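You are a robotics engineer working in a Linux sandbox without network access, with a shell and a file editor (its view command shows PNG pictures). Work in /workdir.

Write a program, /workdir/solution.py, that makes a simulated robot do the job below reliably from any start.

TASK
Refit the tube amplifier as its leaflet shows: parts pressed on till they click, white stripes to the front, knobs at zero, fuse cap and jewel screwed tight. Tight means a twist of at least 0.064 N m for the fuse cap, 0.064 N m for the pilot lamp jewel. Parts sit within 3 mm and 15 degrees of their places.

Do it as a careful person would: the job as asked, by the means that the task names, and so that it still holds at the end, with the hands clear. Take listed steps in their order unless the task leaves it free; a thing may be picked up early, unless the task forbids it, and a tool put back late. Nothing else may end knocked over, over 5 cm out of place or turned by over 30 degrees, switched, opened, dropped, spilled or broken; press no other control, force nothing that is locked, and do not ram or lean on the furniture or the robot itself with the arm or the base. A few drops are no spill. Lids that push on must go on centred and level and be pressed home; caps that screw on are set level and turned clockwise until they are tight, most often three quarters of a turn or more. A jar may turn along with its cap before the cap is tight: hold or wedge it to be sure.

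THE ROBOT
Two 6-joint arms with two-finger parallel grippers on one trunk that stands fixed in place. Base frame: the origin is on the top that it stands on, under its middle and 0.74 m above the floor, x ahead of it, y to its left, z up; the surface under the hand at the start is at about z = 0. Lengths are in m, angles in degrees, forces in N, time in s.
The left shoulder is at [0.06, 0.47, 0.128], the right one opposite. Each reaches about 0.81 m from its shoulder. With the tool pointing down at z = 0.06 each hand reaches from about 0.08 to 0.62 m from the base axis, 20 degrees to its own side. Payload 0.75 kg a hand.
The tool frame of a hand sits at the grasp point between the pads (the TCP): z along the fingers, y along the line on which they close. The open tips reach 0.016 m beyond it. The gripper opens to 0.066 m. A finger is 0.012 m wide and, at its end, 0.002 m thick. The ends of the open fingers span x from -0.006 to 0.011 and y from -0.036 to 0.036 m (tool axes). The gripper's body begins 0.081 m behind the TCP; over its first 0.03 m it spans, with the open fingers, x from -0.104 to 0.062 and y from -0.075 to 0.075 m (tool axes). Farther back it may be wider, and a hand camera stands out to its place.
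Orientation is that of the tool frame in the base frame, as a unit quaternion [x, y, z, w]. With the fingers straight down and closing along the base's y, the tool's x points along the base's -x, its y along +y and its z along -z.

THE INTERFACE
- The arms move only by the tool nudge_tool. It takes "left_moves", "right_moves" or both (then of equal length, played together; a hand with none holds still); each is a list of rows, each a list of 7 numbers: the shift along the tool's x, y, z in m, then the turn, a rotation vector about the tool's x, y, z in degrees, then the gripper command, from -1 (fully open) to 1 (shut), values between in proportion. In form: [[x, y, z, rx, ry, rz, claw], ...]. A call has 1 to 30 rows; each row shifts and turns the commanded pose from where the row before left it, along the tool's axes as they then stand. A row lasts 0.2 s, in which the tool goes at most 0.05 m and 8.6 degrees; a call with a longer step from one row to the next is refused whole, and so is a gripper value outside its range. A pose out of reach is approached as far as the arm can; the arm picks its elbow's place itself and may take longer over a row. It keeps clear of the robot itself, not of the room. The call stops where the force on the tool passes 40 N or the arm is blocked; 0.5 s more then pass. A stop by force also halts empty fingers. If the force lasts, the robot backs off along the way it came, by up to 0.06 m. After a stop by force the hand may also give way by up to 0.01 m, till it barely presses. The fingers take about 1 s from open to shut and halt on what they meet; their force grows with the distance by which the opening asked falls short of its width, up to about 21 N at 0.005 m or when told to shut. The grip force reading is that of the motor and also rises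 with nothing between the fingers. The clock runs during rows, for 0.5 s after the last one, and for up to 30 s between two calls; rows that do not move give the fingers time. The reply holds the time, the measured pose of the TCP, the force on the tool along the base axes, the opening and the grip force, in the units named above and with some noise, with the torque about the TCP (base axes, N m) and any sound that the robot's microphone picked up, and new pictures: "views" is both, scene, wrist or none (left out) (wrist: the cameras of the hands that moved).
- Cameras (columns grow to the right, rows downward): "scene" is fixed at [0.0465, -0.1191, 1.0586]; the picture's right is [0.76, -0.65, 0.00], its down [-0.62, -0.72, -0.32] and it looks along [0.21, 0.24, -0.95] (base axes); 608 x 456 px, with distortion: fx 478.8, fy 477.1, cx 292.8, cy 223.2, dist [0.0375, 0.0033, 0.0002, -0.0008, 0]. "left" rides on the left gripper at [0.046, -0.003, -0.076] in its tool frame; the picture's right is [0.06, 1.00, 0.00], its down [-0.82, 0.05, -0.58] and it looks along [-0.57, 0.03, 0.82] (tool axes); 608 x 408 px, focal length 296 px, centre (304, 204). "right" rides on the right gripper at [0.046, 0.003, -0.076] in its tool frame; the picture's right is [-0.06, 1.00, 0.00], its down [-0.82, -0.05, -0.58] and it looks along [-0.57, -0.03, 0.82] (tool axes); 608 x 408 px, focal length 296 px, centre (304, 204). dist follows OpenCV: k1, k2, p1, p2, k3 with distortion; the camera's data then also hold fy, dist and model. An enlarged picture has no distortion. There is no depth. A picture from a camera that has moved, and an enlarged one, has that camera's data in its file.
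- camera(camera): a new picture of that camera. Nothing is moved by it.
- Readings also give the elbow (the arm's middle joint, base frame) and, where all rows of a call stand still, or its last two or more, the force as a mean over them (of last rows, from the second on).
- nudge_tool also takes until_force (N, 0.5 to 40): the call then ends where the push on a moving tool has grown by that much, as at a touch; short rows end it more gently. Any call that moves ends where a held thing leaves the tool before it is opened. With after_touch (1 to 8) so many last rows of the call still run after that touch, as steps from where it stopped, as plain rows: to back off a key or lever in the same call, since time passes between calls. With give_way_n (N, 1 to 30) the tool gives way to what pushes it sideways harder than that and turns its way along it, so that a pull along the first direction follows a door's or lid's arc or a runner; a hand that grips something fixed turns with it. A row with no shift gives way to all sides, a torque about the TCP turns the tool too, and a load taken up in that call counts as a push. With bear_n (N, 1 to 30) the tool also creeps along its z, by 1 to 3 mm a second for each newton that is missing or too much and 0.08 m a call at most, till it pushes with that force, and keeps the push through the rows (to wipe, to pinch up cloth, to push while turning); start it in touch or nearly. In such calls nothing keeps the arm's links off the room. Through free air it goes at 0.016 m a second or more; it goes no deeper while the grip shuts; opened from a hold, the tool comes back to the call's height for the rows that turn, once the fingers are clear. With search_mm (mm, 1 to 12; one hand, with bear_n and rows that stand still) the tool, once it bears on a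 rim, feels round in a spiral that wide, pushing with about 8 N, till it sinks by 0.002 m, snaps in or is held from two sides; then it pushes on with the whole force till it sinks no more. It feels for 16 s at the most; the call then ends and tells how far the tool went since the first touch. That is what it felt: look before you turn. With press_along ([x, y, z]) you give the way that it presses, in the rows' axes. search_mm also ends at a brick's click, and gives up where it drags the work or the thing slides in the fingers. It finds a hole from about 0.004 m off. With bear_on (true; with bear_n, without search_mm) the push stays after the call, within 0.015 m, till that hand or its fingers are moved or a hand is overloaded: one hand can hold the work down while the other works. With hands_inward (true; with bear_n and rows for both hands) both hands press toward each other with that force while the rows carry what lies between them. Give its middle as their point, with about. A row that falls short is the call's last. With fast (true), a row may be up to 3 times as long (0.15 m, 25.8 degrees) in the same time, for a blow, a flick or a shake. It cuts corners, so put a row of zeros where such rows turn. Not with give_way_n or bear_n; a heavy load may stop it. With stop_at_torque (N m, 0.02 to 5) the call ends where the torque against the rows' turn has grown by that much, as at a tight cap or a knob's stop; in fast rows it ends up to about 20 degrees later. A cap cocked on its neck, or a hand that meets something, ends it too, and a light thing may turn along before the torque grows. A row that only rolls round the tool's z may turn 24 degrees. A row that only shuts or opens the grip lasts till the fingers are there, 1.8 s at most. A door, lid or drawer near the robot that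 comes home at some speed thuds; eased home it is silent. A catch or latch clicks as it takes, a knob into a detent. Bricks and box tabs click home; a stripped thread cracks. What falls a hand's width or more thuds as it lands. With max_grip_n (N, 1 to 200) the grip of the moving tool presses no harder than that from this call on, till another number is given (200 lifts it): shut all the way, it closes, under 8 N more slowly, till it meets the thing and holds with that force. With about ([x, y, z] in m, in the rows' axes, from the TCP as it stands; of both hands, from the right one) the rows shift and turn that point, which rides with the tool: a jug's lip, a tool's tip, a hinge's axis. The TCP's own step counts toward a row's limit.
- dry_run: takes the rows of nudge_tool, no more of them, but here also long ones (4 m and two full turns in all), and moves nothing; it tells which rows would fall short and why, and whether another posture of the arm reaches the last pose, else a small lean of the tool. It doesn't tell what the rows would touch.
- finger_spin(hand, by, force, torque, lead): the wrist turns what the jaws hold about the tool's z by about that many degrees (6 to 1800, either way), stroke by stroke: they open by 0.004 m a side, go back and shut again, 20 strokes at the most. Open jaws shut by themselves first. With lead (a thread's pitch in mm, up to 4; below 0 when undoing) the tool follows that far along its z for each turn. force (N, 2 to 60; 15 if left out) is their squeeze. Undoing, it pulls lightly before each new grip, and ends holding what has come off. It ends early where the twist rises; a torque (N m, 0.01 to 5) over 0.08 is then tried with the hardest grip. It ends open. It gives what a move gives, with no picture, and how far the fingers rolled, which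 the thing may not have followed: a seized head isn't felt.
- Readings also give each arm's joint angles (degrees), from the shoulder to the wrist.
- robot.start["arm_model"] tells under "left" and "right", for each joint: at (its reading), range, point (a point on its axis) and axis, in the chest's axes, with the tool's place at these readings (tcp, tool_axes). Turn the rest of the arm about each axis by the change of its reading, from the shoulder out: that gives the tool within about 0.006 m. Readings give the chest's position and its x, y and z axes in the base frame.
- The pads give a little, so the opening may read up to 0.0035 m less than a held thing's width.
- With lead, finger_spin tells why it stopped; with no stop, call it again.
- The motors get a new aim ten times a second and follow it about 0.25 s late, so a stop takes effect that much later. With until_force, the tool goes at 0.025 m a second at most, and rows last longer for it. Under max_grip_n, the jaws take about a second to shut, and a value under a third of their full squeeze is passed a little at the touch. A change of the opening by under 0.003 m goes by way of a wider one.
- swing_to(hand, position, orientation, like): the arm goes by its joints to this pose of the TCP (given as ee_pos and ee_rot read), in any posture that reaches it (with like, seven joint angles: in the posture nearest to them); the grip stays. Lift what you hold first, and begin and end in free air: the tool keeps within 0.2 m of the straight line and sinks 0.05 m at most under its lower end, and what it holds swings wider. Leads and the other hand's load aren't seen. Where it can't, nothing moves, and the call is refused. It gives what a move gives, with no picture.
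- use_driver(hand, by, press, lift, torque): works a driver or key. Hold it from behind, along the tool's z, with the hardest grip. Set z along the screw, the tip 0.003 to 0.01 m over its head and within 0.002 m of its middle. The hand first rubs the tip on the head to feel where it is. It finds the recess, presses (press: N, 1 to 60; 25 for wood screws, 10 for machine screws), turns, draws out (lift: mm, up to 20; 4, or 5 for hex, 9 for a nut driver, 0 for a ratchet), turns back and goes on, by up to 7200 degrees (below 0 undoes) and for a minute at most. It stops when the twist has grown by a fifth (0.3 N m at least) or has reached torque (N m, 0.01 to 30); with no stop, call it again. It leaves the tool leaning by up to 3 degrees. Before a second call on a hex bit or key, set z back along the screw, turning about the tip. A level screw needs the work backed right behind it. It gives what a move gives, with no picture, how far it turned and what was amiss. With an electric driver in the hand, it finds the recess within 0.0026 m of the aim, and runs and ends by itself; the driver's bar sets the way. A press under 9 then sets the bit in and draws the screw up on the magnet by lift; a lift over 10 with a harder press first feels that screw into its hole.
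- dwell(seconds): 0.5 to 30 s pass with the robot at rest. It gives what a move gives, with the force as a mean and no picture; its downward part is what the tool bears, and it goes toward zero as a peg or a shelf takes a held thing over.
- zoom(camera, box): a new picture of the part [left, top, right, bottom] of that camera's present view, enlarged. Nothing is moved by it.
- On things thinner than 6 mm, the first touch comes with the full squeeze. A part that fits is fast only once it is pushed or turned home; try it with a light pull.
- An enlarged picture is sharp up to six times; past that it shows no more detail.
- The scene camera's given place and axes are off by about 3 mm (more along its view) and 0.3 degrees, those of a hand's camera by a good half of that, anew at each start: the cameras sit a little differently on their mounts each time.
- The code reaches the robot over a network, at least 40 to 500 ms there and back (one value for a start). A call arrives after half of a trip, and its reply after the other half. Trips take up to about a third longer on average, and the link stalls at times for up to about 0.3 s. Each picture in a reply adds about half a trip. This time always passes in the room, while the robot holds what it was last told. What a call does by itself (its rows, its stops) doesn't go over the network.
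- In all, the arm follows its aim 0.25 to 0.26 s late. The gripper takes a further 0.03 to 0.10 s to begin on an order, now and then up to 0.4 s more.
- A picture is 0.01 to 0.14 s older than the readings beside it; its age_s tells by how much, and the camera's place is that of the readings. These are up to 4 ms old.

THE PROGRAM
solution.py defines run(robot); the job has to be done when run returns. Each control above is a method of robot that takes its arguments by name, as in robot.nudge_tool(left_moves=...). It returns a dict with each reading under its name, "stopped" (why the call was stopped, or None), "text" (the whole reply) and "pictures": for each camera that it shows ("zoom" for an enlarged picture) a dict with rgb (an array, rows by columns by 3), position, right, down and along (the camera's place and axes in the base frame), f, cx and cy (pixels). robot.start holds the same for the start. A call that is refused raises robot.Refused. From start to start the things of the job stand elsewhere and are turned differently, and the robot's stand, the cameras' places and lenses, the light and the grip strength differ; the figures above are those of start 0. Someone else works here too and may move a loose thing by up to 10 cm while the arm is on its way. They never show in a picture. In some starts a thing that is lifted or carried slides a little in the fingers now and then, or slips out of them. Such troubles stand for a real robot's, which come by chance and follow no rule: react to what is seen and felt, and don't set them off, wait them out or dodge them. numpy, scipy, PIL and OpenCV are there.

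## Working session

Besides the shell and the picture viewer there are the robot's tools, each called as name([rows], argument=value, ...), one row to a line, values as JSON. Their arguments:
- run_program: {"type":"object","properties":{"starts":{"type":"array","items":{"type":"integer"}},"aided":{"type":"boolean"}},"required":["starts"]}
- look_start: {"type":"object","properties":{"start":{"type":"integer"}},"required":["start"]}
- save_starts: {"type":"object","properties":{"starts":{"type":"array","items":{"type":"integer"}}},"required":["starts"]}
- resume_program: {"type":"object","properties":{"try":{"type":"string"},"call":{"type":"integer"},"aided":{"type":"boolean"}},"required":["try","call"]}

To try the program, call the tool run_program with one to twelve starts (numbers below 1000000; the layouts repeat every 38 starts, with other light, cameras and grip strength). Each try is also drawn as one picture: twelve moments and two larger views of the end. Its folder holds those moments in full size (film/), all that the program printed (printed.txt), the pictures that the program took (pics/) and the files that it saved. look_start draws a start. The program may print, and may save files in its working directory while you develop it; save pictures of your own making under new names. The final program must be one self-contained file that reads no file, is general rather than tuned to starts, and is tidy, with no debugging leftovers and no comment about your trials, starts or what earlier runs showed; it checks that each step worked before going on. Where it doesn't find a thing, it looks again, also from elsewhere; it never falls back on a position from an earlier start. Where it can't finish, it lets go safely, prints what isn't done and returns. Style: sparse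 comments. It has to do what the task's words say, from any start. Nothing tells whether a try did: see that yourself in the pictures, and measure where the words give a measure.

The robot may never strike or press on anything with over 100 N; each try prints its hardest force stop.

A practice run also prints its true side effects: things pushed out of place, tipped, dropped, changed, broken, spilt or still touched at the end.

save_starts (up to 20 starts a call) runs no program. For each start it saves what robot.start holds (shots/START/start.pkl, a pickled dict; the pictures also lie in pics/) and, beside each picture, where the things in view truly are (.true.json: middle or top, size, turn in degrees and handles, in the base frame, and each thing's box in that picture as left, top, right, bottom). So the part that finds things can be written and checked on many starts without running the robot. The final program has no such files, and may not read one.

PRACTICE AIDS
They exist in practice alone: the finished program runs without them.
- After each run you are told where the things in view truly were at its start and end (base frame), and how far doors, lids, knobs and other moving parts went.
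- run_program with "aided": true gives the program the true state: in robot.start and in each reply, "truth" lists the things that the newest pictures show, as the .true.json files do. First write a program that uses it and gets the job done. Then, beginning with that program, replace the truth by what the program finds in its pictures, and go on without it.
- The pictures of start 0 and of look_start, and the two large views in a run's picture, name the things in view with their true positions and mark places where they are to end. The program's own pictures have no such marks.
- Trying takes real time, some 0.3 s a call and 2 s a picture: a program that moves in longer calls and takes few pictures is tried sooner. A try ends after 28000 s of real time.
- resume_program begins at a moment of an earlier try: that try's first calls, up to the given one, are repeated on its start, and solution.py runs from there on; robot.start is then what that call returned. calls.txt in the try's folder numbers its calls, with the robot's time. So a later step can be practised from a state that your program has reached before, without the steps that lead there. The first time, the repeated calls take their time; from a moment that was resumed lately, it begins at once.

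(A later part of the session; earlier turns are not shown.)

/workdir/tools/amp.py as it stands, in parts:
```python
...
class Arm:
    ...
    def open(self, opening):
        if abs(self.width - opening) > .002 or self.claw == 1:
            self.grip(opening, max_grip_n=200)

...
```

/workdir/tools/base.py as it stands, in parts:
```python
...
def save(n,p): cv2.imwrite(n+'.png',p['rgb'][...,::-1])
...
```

```bash
cd /workdir && sed -n 1582,2092p solution.py
```

```text
# ---------------------------------------------------------------- the job

# Parts that go over another one: that part, and the height at which they meet their own socket.
COVERS = dict(shield=('preamp', .0167), jewel=('bulb', .010), cap=('fuse', .019))
SILENT = ('fuse', 'jewel', 'cap')
TRIES = 4
START_TURN, LEAST_TURN, MOST_TURN = rad([50, 650, 1800])
AROUND = np.stack(np.mgrid[-16:17, -16:17], -1) * .00025


class Job:
    def __init__(self, robot):
        self.cell, self.bench = Cell(robot), Bench()
        self.arm, self.load, self.socket = None, None, None
        self.unheard, self.upset = 0, False

    def survey(self):
        self.park()
        views = self.cell.survey()
        self.bench.chassis = self.cell.chassis
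        self.bench.take_stock(views, self.cell.closeup)

    def park(self, successor=None):
        if self.arm not in (None, successor):
            self.travel(self.arm.tool(PARKED))
        self.arm = successor

    def travel(self, T):
        """Go up, across at the lowest clear height, and down to this pose."""
        arm, here, relief = self.arm, self.arm.tool(), self.bench.relief()
        points, routes = hand_points(round(arm.width, 3)), []
        if self.load is not None:
            points = np.r_[points, apply(self.load.grip, self.load.hull())]
        for z in np.arange(min(here[2, 3], T[2, 3]), .38, .02):
            up, down = (arm.column(P, max(z, P[2, 3])) for P in (here, T))
            if up is None or down is None:
                continue
            for fold in (0, .25, .5):
                via = (up[-1] + down[-1]) / 2 + fold * np.array([0, -1, 1, 0, 0, 0])
                n = int(np.abs((up[-1] - down[-1]) * [3, 3, 2, 1, 1, .6]).max() / .2 + 5 * fold) + 2
                across = np.r_[np.linspace(up[-1], via, n), np.linspace(via, down[-1], n)]
                risk = max(relief.danger(apply(arm.tool(q), points) - .012 * UP) for q in across)
                routes.append((risk + z + .1 * fold, up[1:] + up[-1:] * 2 + [via, down[-1]], down[::-1]))
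                if risk == 0:
                    break
            if min(route[0] for route in routes) < z + .02:
                break
        if not routes:
            raise Trouble('out of reach')
        _, over, down = min(routes, key=lambda route: route[0])
        for path in (over, down[:1], down[:1]):
            arm.follow(path, rest=2)
            miss = norm((arm.tool() - arm.tool(down[0]))[:3, 3])
            if miss < .006:
                break
        if norm(down[0] - down[-1]) > .001:
            arm.follow(down[1:], .025, 2)

    def closeup(self, part, P):
        return self.arm.zoom(apply(P, part.hull(.005)), .3)

    @staticmethod
    def over(part, H):
        """The pose at H in a part's frame, raised till the fingers are clear of it."""
        T = part.pose @ H
        return moved(T, UP * (apply(part.pose, part.hull())[:, 2].max() + .018 - apply(T, finger(0, 1))[:, 2].min()))

    def examine(self, part, H, opening):
        """Look at a part from just over it, with the hand at H in its frame, and correct its pose."""
        kind, shape, lowest = part.kind, part.shape, 0
        if part.hole:
            shape, lowest = RACKED.get(kind, shape), RACK[2] - part.pose[2, 3] - .001
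        if part.lying:
            H = pose(part.pose[:3, :3].T @ swing(part.pose[:3, :3] @ H[:3, 2], -UP) @ part.pose[:3, :3] @ H[:3, :3], UP * part.shape.height / 2)
        for _ in range(3):
            self.travel(self.over(part, H))
            self.arm.open(opening)
            view = self.closeup(part, part.pose)
            P, score = fit([view], shape.plain, part.pose, part.freedom(.005, .005 if part.on_deck else .0012), lowest)
            if kind in ('knob', 'capacitor') and not part.lying:
                P = marked([view], kind, P, .15)
                if shape.lines:
                    P, score = fit([view], shape, P, [*SLIDE * .0012, about(UP, UP, .03)])
            if score < .33:
                break
            shift, part.pose = norm((P - part.pose)[:2, 3]), P
            if shift < .007:
                return
        self.bench.mistaken.append(part)
        raise Trouble(f'the {kind} is not where it was seen')

    def take(self, move):
        """Pick up the part of this move; tells whether the move still holds."""
        self.park(move.arm)
        arm, part, before = move.arm, move.part, move.part.pose
        arm.open(min(move.opening, arm.width))
        self.examine(part, move.hold, move.opening)
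        change = gap(part.pose, before)
        if norm(change[3:5]) > .008 or norm(change[:3]) > rad(12):
            return False
        if part.lying:
            self.travel(self.over(part, move.hold))
        arm.reach(moved(self.over(part, move.hold), -UP * .008), np.zeros(3), .0022, .008)
        self.grasp(part, move.hold, move.opening)
        if part.hole:
            self.bench.emptied.append(part.hole)
        arm.lift(.02 if part.hole or part.on_deck else .008)
        part.hole = None
        return True

    def grasp(self, part, H, opening):
        arm, spec, T = self.arm, part.spec, grasping(part.spec, part.pose, H)
        arm.open(opening)
        try:
            arm.reach(T, np.zeros(3), .001, .008)
        except Blocked:
            if not part.lying or norm((arm.tool() - T)[:3, 3]) > .005:
                raise
        if part.lying and arm.force[2] > 8:  # the fingertips are on the bench
            arm.lift(.004)
            arm.reach(moved(T, UP * .0015), np.zeros(3), .001)
        arm.grip(0, max_grip_n=200)
        if not max(spec.width - .007, .003) < arm.width < spec.width + .002:
            arm.open(opening)
            raise Trouble(f'the {part.kind} was missed')
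        G = inv(arm.tool()) @ part.pose
        part.grip, part.width, part.place = moved(G, [0, -apply(G, UP * spec.hold)[1], 0]), arm.width, None
        self.load = part

    def holding(self):
        return self.load is not None and self.arm.width > .6 * self.load.width

    def held_view(self):
        view = self.closeup(self.load, self.arm.tool() @ self.load.grip)
        view.T, view.open[:] = self.arm.eye(), 1
        return view

    def refit(self, views):
        """Correct the held part's pose in the hand; it may have slid."""
        part, G = self.load, self.load.grip
        if not self.holding():
            raise Trouble(f'the {part.kind} has slipped out')
        fits = [part.fit_held(views, part.shape, G, .0012, .03)]
        for lean in (0,) if part.kind in SILENT else (0, .15, -.15):
            Q = shifted(G, about([0, 1, 0], G[:3, 2] * part.spec.hold, lean))
            Q = part.fit_held(views, part.shape.plain, Q, .005, .07 if lean else .12)[0]
            if part.kind == 'knob':
                Q = marked(views, part.kind, Q, .15)
            fits.append(part.fit_held(views, part.shape, Q, .0012, .03))
        G, score = max(fits, key=lambda f: f[1] + .05 * (f is fits[0]))
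        if part.kind == 'capacitor' and self.socket is not None:
            G = marked(views, part.kind, G, .4)
        if score > .28:
            part.grip = G

    def foot(self):
        return apply(self.arm.tool(), self.load.grip[:3, 3])

    def release(self, P, place=None, room=.009):
        """Let go of the held part, which is at this pose, and lift the fingers clear of it."""
        arm, part = self.arm, self.load
        arm.relax(3)
        arm.open(part.spec.width + room)
        part.pose, part.place, part.grip, self.load, self.socket = P, place, None, None, None
        arm.lift(self.over(part, inv(P) @ arm.tool())[2, 3] + .003 - arm.tool()[2, 3], .012, 1)

    def set_down(self, P):
        """Put the held part on the bench."""
        arm, part = self.arm, self.load
        self.travel(moved(P @ inv(part.grip), UP * .03))
        self.refit([self.held_view()])
        self.hover(P, .005, .001)
        if arm.lower(part.grip[:3, 3], P[2, 3] - .0035) > .009:
            raise Blocked('something is in the way')
        self.release(pose(P[:3, :3], [*self.foot()[:2], P[2, 3]]), room=.012)

    def set_aside(self):
        """Put the held part on whichever clear spot suits the hand, standing if it can."""
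        relief, H, goals = self.bench.relief(), inv(self.load.grip), []
        for spot in spare_spots(self.bench):
            goals += [spot @ pose(rz(spin)) for spin in SPINS] + [p.pose for p in postures(self.load.kind, spot[:3, 3])[1:]]
        self.set_down(min(goals, key=lambda P: pose_cost(self.arm, relief, P @ H, .05, .05) - 50 * P[2, 2] + 3 * np.random.random()))

    def seen(self, seat):
        """How far a seated pose, as this hand now sees it, lies from where it is reckoned: in a list of one or none."""
        offset = self.cell.offset(self.arm)
        return [] if offset is None else [gap(offset @ seat, seat)]

    def present(self, seat):
        """Hold the part just over its socket; gives its seated pose as this hand sees it."""
        arm, part = self.arm, self.load
        views, offsets = [], []
        for above in part.spec.rim - part.spec.seat + np.array([.04, .014]):
            T = moved(seat @ inv(part.grip), UP * above)
            if views:
                arm.rise(T, .012, 2)
            else:
                self.travel(T)
            offsets += self.seen(seat)
            views.append(self.held_view())
            self.socket = seat
            self.refit(views)
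        self.socket = shifted(seat, np.mean(offsets, 0)) if offsets else seat
        return self.socket

    def hover(self, S, above, within):
        """Bring the held part in line with a pose, so far over it."""
        part = self.load
        self.arm.reach(moved(S @ inv(part.grip), UP * above), part.grip[:3, 3], within)

    def plunges(self, S, rim, depth, count=14):
        """Try the likeliest spots round the socket in turn; yields how far the foot has sunk under the rim."""
        arm, part, lip = self.arm, self.load, rim - self.load.spec.seat
        square = (AROUND ** 2).sum(-1)
        odds = np.exp(-square / .0008 ** 2) + .06 * np.exp(-square / .0024 ** 2)
        for n in range(count):
            spot = AROUND.reshape(-1, 2)[cv2.GaussianBlur(odds, (0, 0), 3).argmax()]
            spin = (0, 1, -1)[n % 3] * rad(7) * (n > 5 and part.kind in ('power', 'rectifier'))
            self.hover(moved(S @ pose(rz(spin)), [*spot, 0]), lip + .0028, .001 if part.kind in COVERS else .0004)
            aimed = self.foot() - S[:3, 3]
            arm.lower(part.grip[:3, 3], S[2, 3] + lip - depth)
            reached = self.foot() - S[:3, 3]
            yield lip - reached[2]
            for tried, sure in ((aimed, .5), (reached, .8)):
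                odds *= 1 - sure * np.exp(-(norm(AROUND - tried[:2], axis=-1) / .0011) ** 4)
            arm.relax()
            arm.lift(S[2, 3] + lip + .009 - self.foot()[2], .004, 2)
            self.refit([self.held_view()])
        raise Trouble(f'the {part.kind} does not go in')

    def loosened(self):
        """How many of the fitted parts have not clicked home, or have popped out again."""
        sounds = sum((arm.sounds for arm in self.cell.arms), [])
        fitted = sum(p.place is not None and p.kind not in SILENT for p in self.bench.parts)
        return fitted - sounds.count('snap') + sounds.count('pop') - self.unheard

    def press(self, tip, height, since, most=15):
        """Press down to this height, harder and harder, till there is a click after the first so many sounds."""
        arm = self.arm
        for force in range(0, most + 1, 5):
            if arm.clicked(since):
                return True
            arm.lower(tip, np.inf if force else height - .001, force)
            above = apply(arm.tool(), tip)[2] - height
            if above > .006 and force >= 10:
                break
        if not arm.clicked(since):
            arm.relax(3)
        return arm.clicked(since)

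    def tap(self, part, S, R, since):
        """Press a part home with the fingertips; gives how far it stays above its seat if there is no click."""
        arm, top = self.arm, apply(S, UP * part.shape.height)
        tip = np.array([.0025 + .006 * np.clip(-20 * R[2, 0], -1, 1), 0, .016])
        arm.open(.018 if part.kind == 'shield' else .002)
        arm.reach(pose(R, top + .02 * UP - R @ tip), tip, .001)
        short = arm.lower(tip, top[2] + .007)
        clicked = short < .004 and self.press(tip, top[2], since)
        rest, part.unpressed = max(apply(arm.tool(), tip)[2] - top[2], 0), False
        arm.relax()
        arm.lift(.014)
        return None if clicked else rest

    def mend(self):
        """Press home again what has been knocked loose, trying first what was nearest to the hand."""
        bench, tried = self.bench, []
        while self.loosened() > 0 and len(tried) < 7:
            knock = max((arm.knock for arm in self.cell.arms), key=lambda knock: knock.time)
            points = apply(knock.tool, np.r_[hand_points(.03), UP * np.arange(0, .07, .01)[:, None]])
            fitted = [p for p in bench.parts if p.place is not None and p.kind not in SILENT and not (p.kind == 'bulb' and bench.cover(p))]
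            if not fitted:
                break
            part = min(fitted, key=lambda p: p.distance(points) + .03 * tried.count(p) + .01 * bool(bench.cover(p)) - .1 * p.unpressed)
            tried.append(bench.cover(part) or part)
            if bench.cover(part):
                self.pull_off(bench.cover(part))
            else:
                self.press_again(part)
        if self.loosened() > 0:
            print('not done: a part that came loose has not clicked home again')
            self.unheard += self.loosened()

    def press_again(self, part):
        move = access(self.bench, self.cell.arms, part, part.spec._replace(hold=part.shape.height, depth=.016), .018, .03)
        T = part.pose @ move.hold
        self.park(move.arm)
        self.travel(moved(T, UP * .03))
        self.tap(part, shifted(part.pose, sum(self.seen(part.pose), np.zeros(6))), T[:3, :3], len(move.arm.sounds))

    def pull_off(self, part):
        if self.take(access(self.bench, self.cell.arms, part, part.spec, part.spec.width + .009, part.spec.rim + .012)):
            self.socket = part.pose
            self.clear_hand()

    def plug(self, seat, k):
        arm, S, part = self.arm, self.present(seat), self.load
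        since, most = len(arm.sounds), 15 if part.kind == 'knob' else 25
        for depth in self.plunges(S, part.spec.rim, .0055):
            if (depth > .0022 or arm.clicked(since)) and self.press(part.grip[:3, 3], S[2, 3], since, most):
                self.release(seat, k)
                return self.check_pointer(part) if part.kind == 'knob' else None

    def check_pointer(self, part):
        view = self.closeup(part, part.pose)
        P, score = fit([view], part.shape.plain, part.pose, part.freedom(.001, .002))
        P = marked([view], 'knob', P, .15)
        if score > .33 and abs(gap(P, part.pose)[2]) > rad(11):
            part.pose, part.place = P, None

    def drop_in(self, seat, k):
        """Start the fuse in its bore and let it slide home."""
        arm, S, part = self.arm, self.present(seat), self.load
        for depth in self.plunges(S, part.spec.rim, .005, 24):
            if depth > .002 and arm.lower(part.grip[:3, 3], self.foot()[2] - .006) < .004:
                short = arm.lower(part.grip[:3, 3], S[2, 3] + .005)
                if short < .005:
                    return self.release(seat, k)

    def slide_over(self, seat):
        """Lower the held part over the one in its socket, to just short of its own."""
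        spec, neck = self.load.spec, COVERS[self.load.kind][1]
        S = self.present(seat)
        for height in np.linspace(spec.rim, neck, round((spec.rim - neck) / .011), False):
            self.hover(S, height + .003 - spec.seat, .0007 if height == spec.rim else .0018)
        return S, neck

    def all_fast(self):
        if self.loosened() > 0:
            raise Trouble('a part has come loose')

    def sleeve(self, seat, k):
        """Let the shield slide onto its skirt, then press it home."""
        arm, part = self.arm, self.load
        S, neck = self.slide_over(seat)
        for _ in range(5):
            self.hover(S, neck + .003 - part.spec.seat, .0015)
            arm.relax(3)
            self.all_fast()
            H, since, part.unpressed = inv(part.grip), len(arm.sounds), True
            self.release(seat, k)
            rest = self.tap(part, S, arm.tool()[:3, :3], since)
            if rest is None:
                return
            part.pose, part.place = moved(S, UP * rest), None
            self.grasp(part, H, part.spec.width + .009)
            self.socket = S
            arm.lift(neck + .008 - part.spec.seat - rest, .004, 2)
            self.refit([self.held_view()])
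        raise Trouble('the shield does not go on')

    def roll_range(self, T):
        """Middle and half width of the rolls from this pose at which the open hand stays clear of the tall parts."""
        angles = rad(np.arange(-60, 61, 1.5))
        others = [p for p in self.bench.parts if p.place is not None and p.shape.height > .05]
        room = np.array([min([.012] + [p.distance(apply(P, hand_points(.03))) for p in others]) * (self.arm.joints(P) is not None)
                         for P in (T @ pose(rz(a)) for a in angles)])
        runs, _ = label(room > room.max() - .0035)
        run = angles[runs == np.bincount(runs, (runs > 0) * (1.2 - np.abs(angles))).argmax()]
        half = np.clip(np.ptp(run) / 2, rad(6), rad(25))
        spare = max(np.ptp(run) / 2 - half, 0)
        return run.mean() - np.clip(run.mean(), -spare / 2, spare / 2), half

    def lean_back(self, middle):
        """Lean the open hand away from the capacitors till there is room for long strokes; gives its pose and half a stroke."""
        axis = np.array([.002, 0, self.load.spec.depth])
        for lean in rad([0, 6, 9, 12]):
            R = turn(-lean * self.bench.chassis[:3, 1]) @ middle[:3, :3]
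            T = pose(R, apply(middle, axis) - R @ axis)
            roll, half = self.roll_range(T)
            if half > rad(21):
                break
        self.arm.open(self.load.spec.width + .007)
        self.arm.reach(T @ pose(rz(roll)), axis, .001)
        return T @ pose(rz(roll)), half

    def wind(self, middle, half, most):
        """Turn a cap stroke by stroke about this pose of the hand, till it is tight; gives how far it went."""
        arm, spec, way = self.arm, self.load.spec, np.sign(most)
        axis, turned, stroke, firm = np.array([.002, 0, spec.depth]), 0, half, way < 0
        while turned < abs(most):
            if turned or firm or arm.claw < 1:
                T = moved(middle, -UP * np.clip(turned * .0002 * way, 0, .004)) @ pose(rz(-way * half))
                arm.grip(spec.width + .007, rotvec(arm.tool()[:3, :3].T @ T[:3, :3])[2])
                if norm((apply(arm.tool(), axis) - apply(T, axis)) * [1.3, 1.3, 1]) > .002:
                    arm.align(T, axis, .001)
                stroke = 2 * half
            before = arm.q[5]
            if way > 0 and (firm or turned > rad(1250)):
                whole = arm.grip(0, min(stroke, rad(43)), 1.5, max_grip_n=200, stop_at_torque=.1)
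                if not whole:
                    break
            else:
                whole = arm.grip(0, way * stroke, 12, **(dict(max_grip_n=200) if firm else dict(max_grip_n=10, stop_at_torque=.08)))
            turned, firm = turned + abs(arm.q[5] - before) + 1e-3, not whole
            if not whole:
                arm.relax()
        return turned

    def screw(self, seat, k):
        """Start a cap upright on its thread and wind it tight; one that binds early is cocked, and is taken off again."""
        arm, part, spec = self.arm, self.load, self.load.spec
        roll, half = self.roll_range(seat @ inv(part.grip))
        S, neck = self.slide_over(seat @ pose(rz(-roll)))
        depths, failures = [], 0
        for depth in self.plunges(S, neck, .008):
            depths.append(depth)
            self.all_fast()
            if depth > (.0012 if part.kind == 'jewel' else .0022) or len(depths) > 3 and depth > max(depths) - .0006:
                T = arm.tool()
                middle = pose(swing(T[:3, 2], -UP) @ T[:3, :3], [*S[:2, 3], T[2, 3]]) @ pose(p=[-.002, 0, 0])
                stance, turned = (middle, half), self.wind(middle, half, START_TURN)
                if turned >= START_TURN:
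                    stance = self.lean_back(middle)
                    turned += self.wind(*stance, MOST_TURN - turned)
                if LEAST_TURN < turned < MOST_TURN:
                    return self.release(seat, k)
                if turned < MOST_TURN:
                    self.wind(*stance, -turned - rad(120))
                part.pose = moved(S, UP * (neck - .003 - spec.seat))
                self.grasp(part, inv(part.pose) @ middle, spec.width + .007)
                failures += 1
                if failures == 3:
                    raise Trouble(f'the {part.kind} does not take its thread')

    def clear_hand(self):
        """After trouble, leave the hand empty and clear; tells whether every part's place is still known."""
        arm, part, socket, known = self.arm, self.load, self.socket, False
        if arm is not None:
            arm.relax()
        above = np.inf if socket is None else self.foot()[2] - DECK - part.spec.rim
        self.socket = None
        if self.holding():
            if above < .01:
                arm.lift(.012 - above, .004)
            self.set_aside()
            known = self.loosened() > 0
        elif above < .012:
            neck = COVERS[part.kind][1] if part.kind in COVERS else part.spec.rim
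            part.pose, part.grip, known = moved(socket, UP * (neck - part.spec.seat) / 2), None, True
        elif part is not None:
            self.bench.parts.remove(part)
        self.load = None
        self.park()
        self.upset = False
        return known

    def fit_part(self, kind, k):
        """Bring a part to its place k; gives the last trouble if that fails."""
        mount = dict(fuse=self.drop_in, shield=self.sleeve, jewel=self.screw, cap=self.screw).get(kind, self.plug)
        troubles = []
        for _ in range(20):
            try:
                if self.upset and not self.clear_hand() and len(troubles) < TRIES:
                    self.survey()
                self.mend()
                if self.bench.filled(kind, k):
                    return None
                if len(troubles) >= TRIES:
                    break
                if not self.bench.loose(kind):
                    raise Trouble(f'no {kind} is seen')
                move = plan(self.bench, self.cell.arms, self.bench.choices(kind, k), k, 2 * max(len(troubles) - 1, 0))
                lying = move.part.lying
                if not self.take(move):
                    continue
                if move.place is not None:
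                    mount(move.goal, k)
                    continue
                self.set_down(move.goal)
                if lying and not move.part.lying and kind in ('power', 'rectifier'):
                    self.survey()
            except Trouble as trouble:
                troubles.append(trouble)
                self.upset = True
                if len(troubles) > TRIES + 2:
                    break
        return troubles[-1] if troubles else Trouble('it does not stay as it should')


def persist(action):
    """Try an action a few times; gives the last trouble if it never works."""
    for _ in range(TRIES):
        try:
            action()
            return None
        except Trouble as trouble:
            last = trouble
    return last


def run(robot):
    job = Job(robot)
    trouble = persist(job.survey)
    if trouble:
        print(f'not done: no part is fitted: {trouble}')
        return
    steps = [(kind, k) for kind, spec in KINDS.items() for k in range(len(spec.places))]
    for _ in range(2 * len(steps)):
        step = first(step for step in steps if not job.bench.filled(*step))
        if step is None:
            break
        kind, k = step
        trouble = f'the {COVERS[kind][0]} is not in' if kind in COVERS and not job.bench.seated(kind, k) else job.fit_part(kind, k)
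        if trouble:
            steps.remove(step)
            print(f'not done: {kind} {k + 1}: {trouble}')
    else:
        print('not done: parts keep coming loose')
    trouble = persist(job.clear_hand)
    if trouble:
        print(f'not done: the hand is not cleared and parked: {trouble}')
```

```bash
cd /workdir && python - <<'E'
import os,glob
from PIL import Image, ImageDraw
d='runs/038_start284'
T={}
for l in open(d+'/calls.txt'):
    p=l.split()
    try: T[int(p[0])]=float(p[1])
    except: pass
fs=sorted([f for f in os.listdir(d+'/pics') if f.endswith('zoom.png')],key=lambda f:int(f.split('_')[0]))
sel=[f for f in fs if 100<int(f.split('_')[0])<830]
print(len(sel),[(f.split('_')[0],int(T.get(int(f.split('_')[0]),0))) for f in sel])
def sheet(sel,name,cols=10,s=190):
    rows=(len(sel)+cols-1)//cols
    im=Image.new('RGB',(cols*s,rows*s))
    dr=ImageDraw.Draw(im)
    for i,f in enumerate(sel):
        a=Image.open(d+'/pics/'+f).convert('RGB'); a.thumbnail((s,s))
        im.paste(a,((i%cols)*s,(i//cols)*s))
        n=int(f.split('_')[0]); dr.text(((i%cols)*s+2,(i//cols)*s+2),f'{n} {int(T.get(n,0))}s',fill=(255,255,0))
    im.save(name)
sheet(sel[:70],'/tmp/f284_a.png')
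E
```

```text
78 [('105', 202), ('106', 203), ('107', 204), ('108', 206), ('109', 207), ('110', 208), ('111', 213), ('112', 213), ('113', 213), ('115', 216), ('118', 220), ('124', 228), ('135', 246), ('138', 251), ('157', 278), ('170', 304), ('173', 307), ('190', 332), ('199', 343), ('202', 348), ('213', 371), ('224', 390), ('242', 415), ('251', 426), ('254', 429), ('267', 446), ('279', 469), ('288', 487), ('296', 496), ('313', 525), ('324', 542), ('327', 547), ('333', 554), ('351', 583), ('361', 599), ('364', 603), ('381', 630), ('389', 639), ('392', 643), ('401', 663), ('417', 686), ('424', 697), ('427', 701), ('446', 738), ('454', 757), ('458', 767), ('486', 812), ('497', 829), ('508', 853), ('511', 866), ('514', 870), ('521', 890), ('524', 894), ('551', 934), ('560', 948), ('572', 972), ('575', 982), ('578', 985), ('588', 997), ('591', 1003), ('617', 1053), ('627', 1067), ('630', 1072), ('648', 1102), ('660', 1124), ('673', 1148), ('690', 1170), ('698', 1187), ('714', 1215), ('727', 1235), ('735', 1250), ('754', 1282), ('767', 1304), ('773', 1321), ('789', 1345), ('806', 1369), ('822', 1388), ('827', 1397)]
```

View /tmp/f284_a.png

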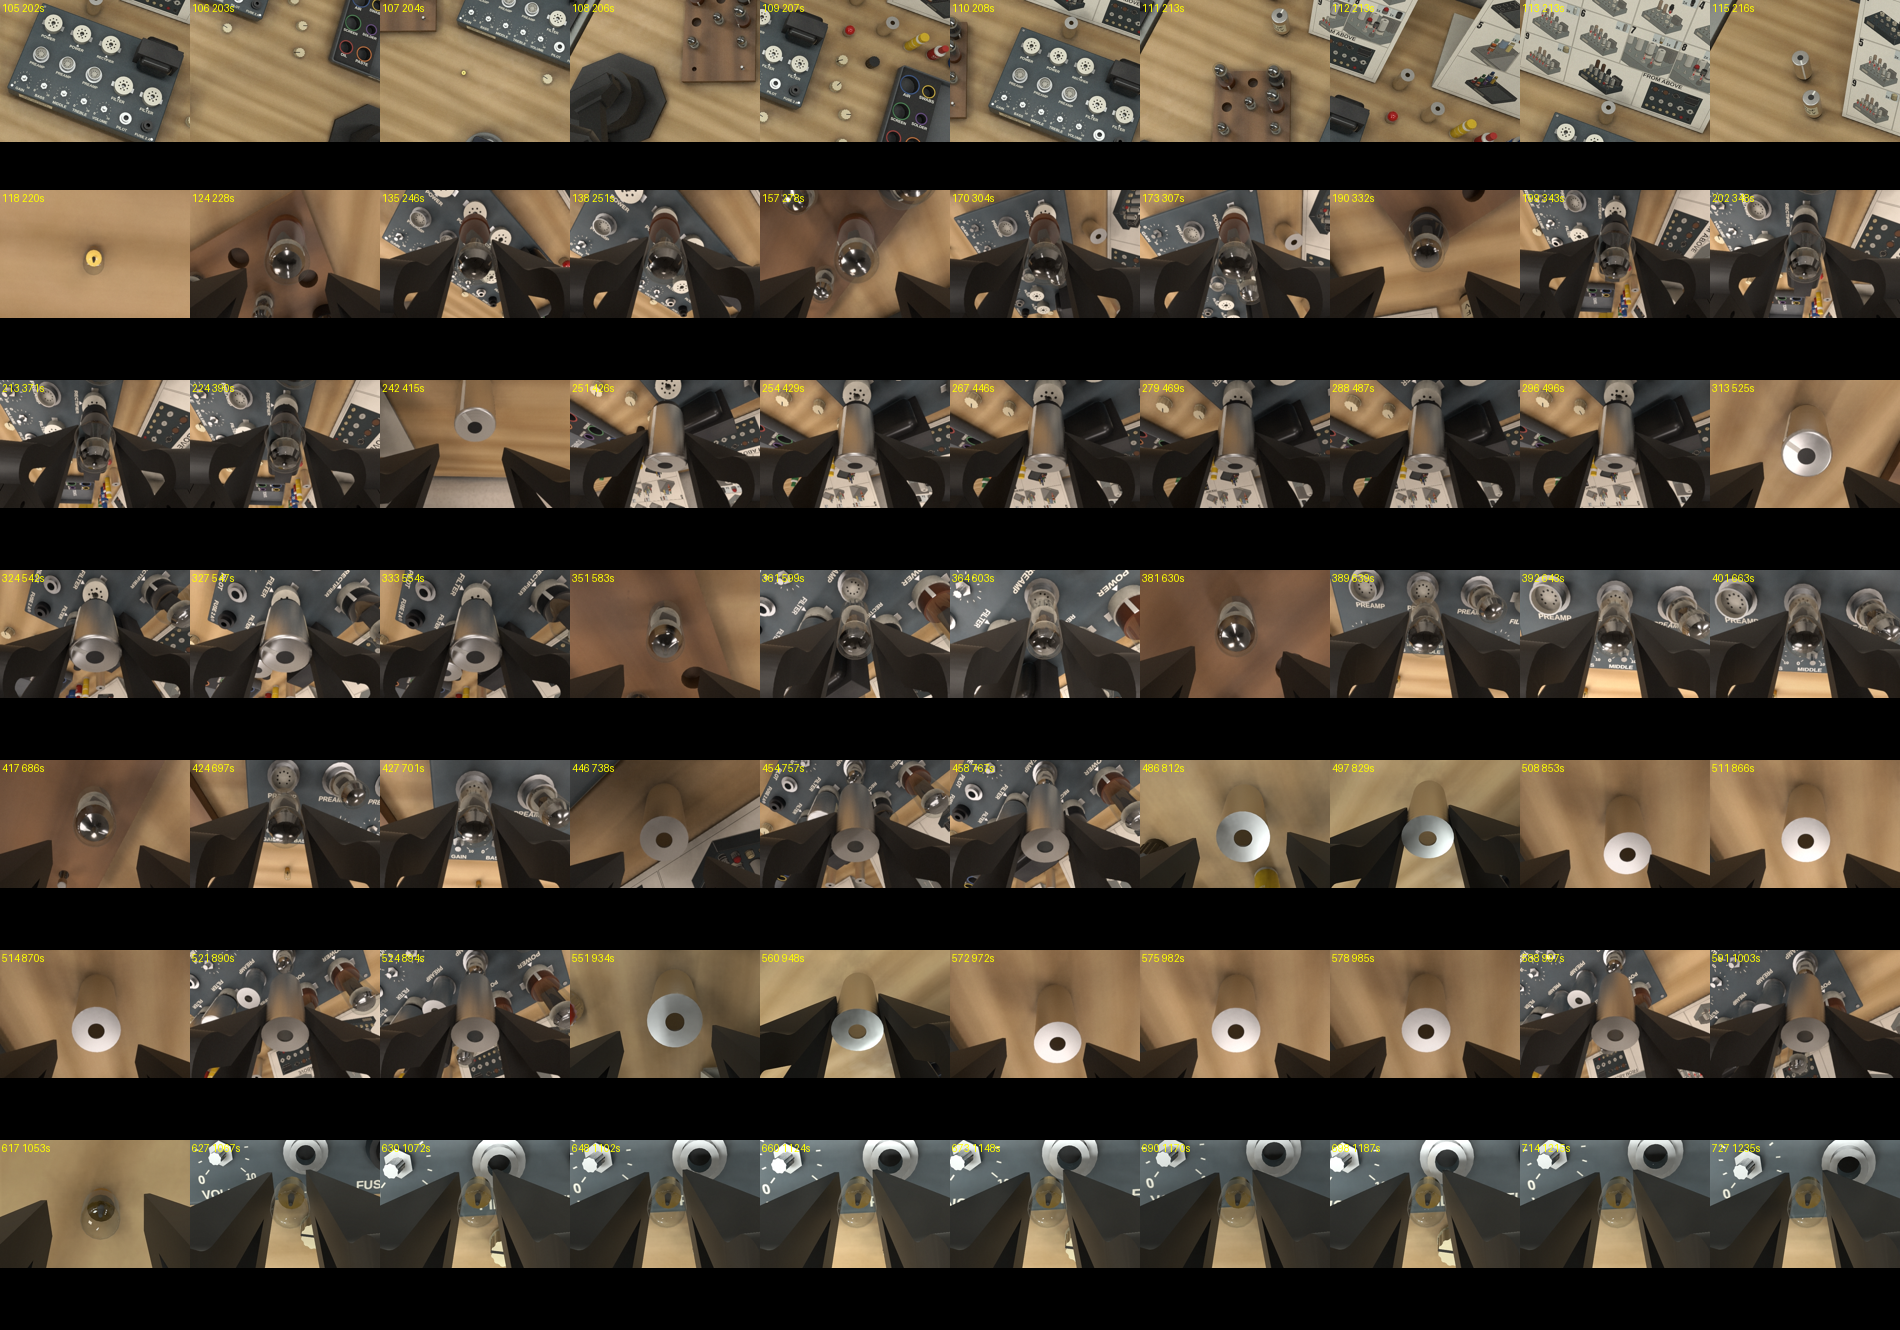

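```bash
cd /workdir && python - <<'E'
import os,glob
from PIL import Image, ImageDraw
d='runs/038_start284'
T={}
for l in open(d+'/calls.txt'):
    p=l.split()
    try: T[int(p[0])]=float(p[1])
    except: pass
fs=sorted([f for f in os.listdir(d+'/pics') if f.endswith('zoom.png')],key=lambda f:int(f.split('_')[0]))
N=lambda f:int(f.split('_')[0])
def sheet(sel,name,cols=12,s=160,h=112):
    rows=(len(sel)+cols-1)//cols
    im=Image.new('RGB',(cols*s,rows*h))
    dr=ImageDraw.Draw(im)
    for i,f in enumerate(sel):
        a=Image.open(d+'/pics/'+f).convert('RGB'); a.thumbnail((s,h))
        im.paste(a,((i%cols)*s,(i//cols)*h))
        n=N(f); dr.text(((i%cols)*s+2,(i//cols)*h+2),f'{n} {int(T.get(n,0))}s',fill=(255,255,0))
    im.save(name)
sel=[f for f in fs if N(f)>730]
print(len(sel))
sheet(sel[:132],'/tmp/f284_b.png')
sheet(sel[132:],'/tmp/f284_c.png')
E
```

```text
288
```

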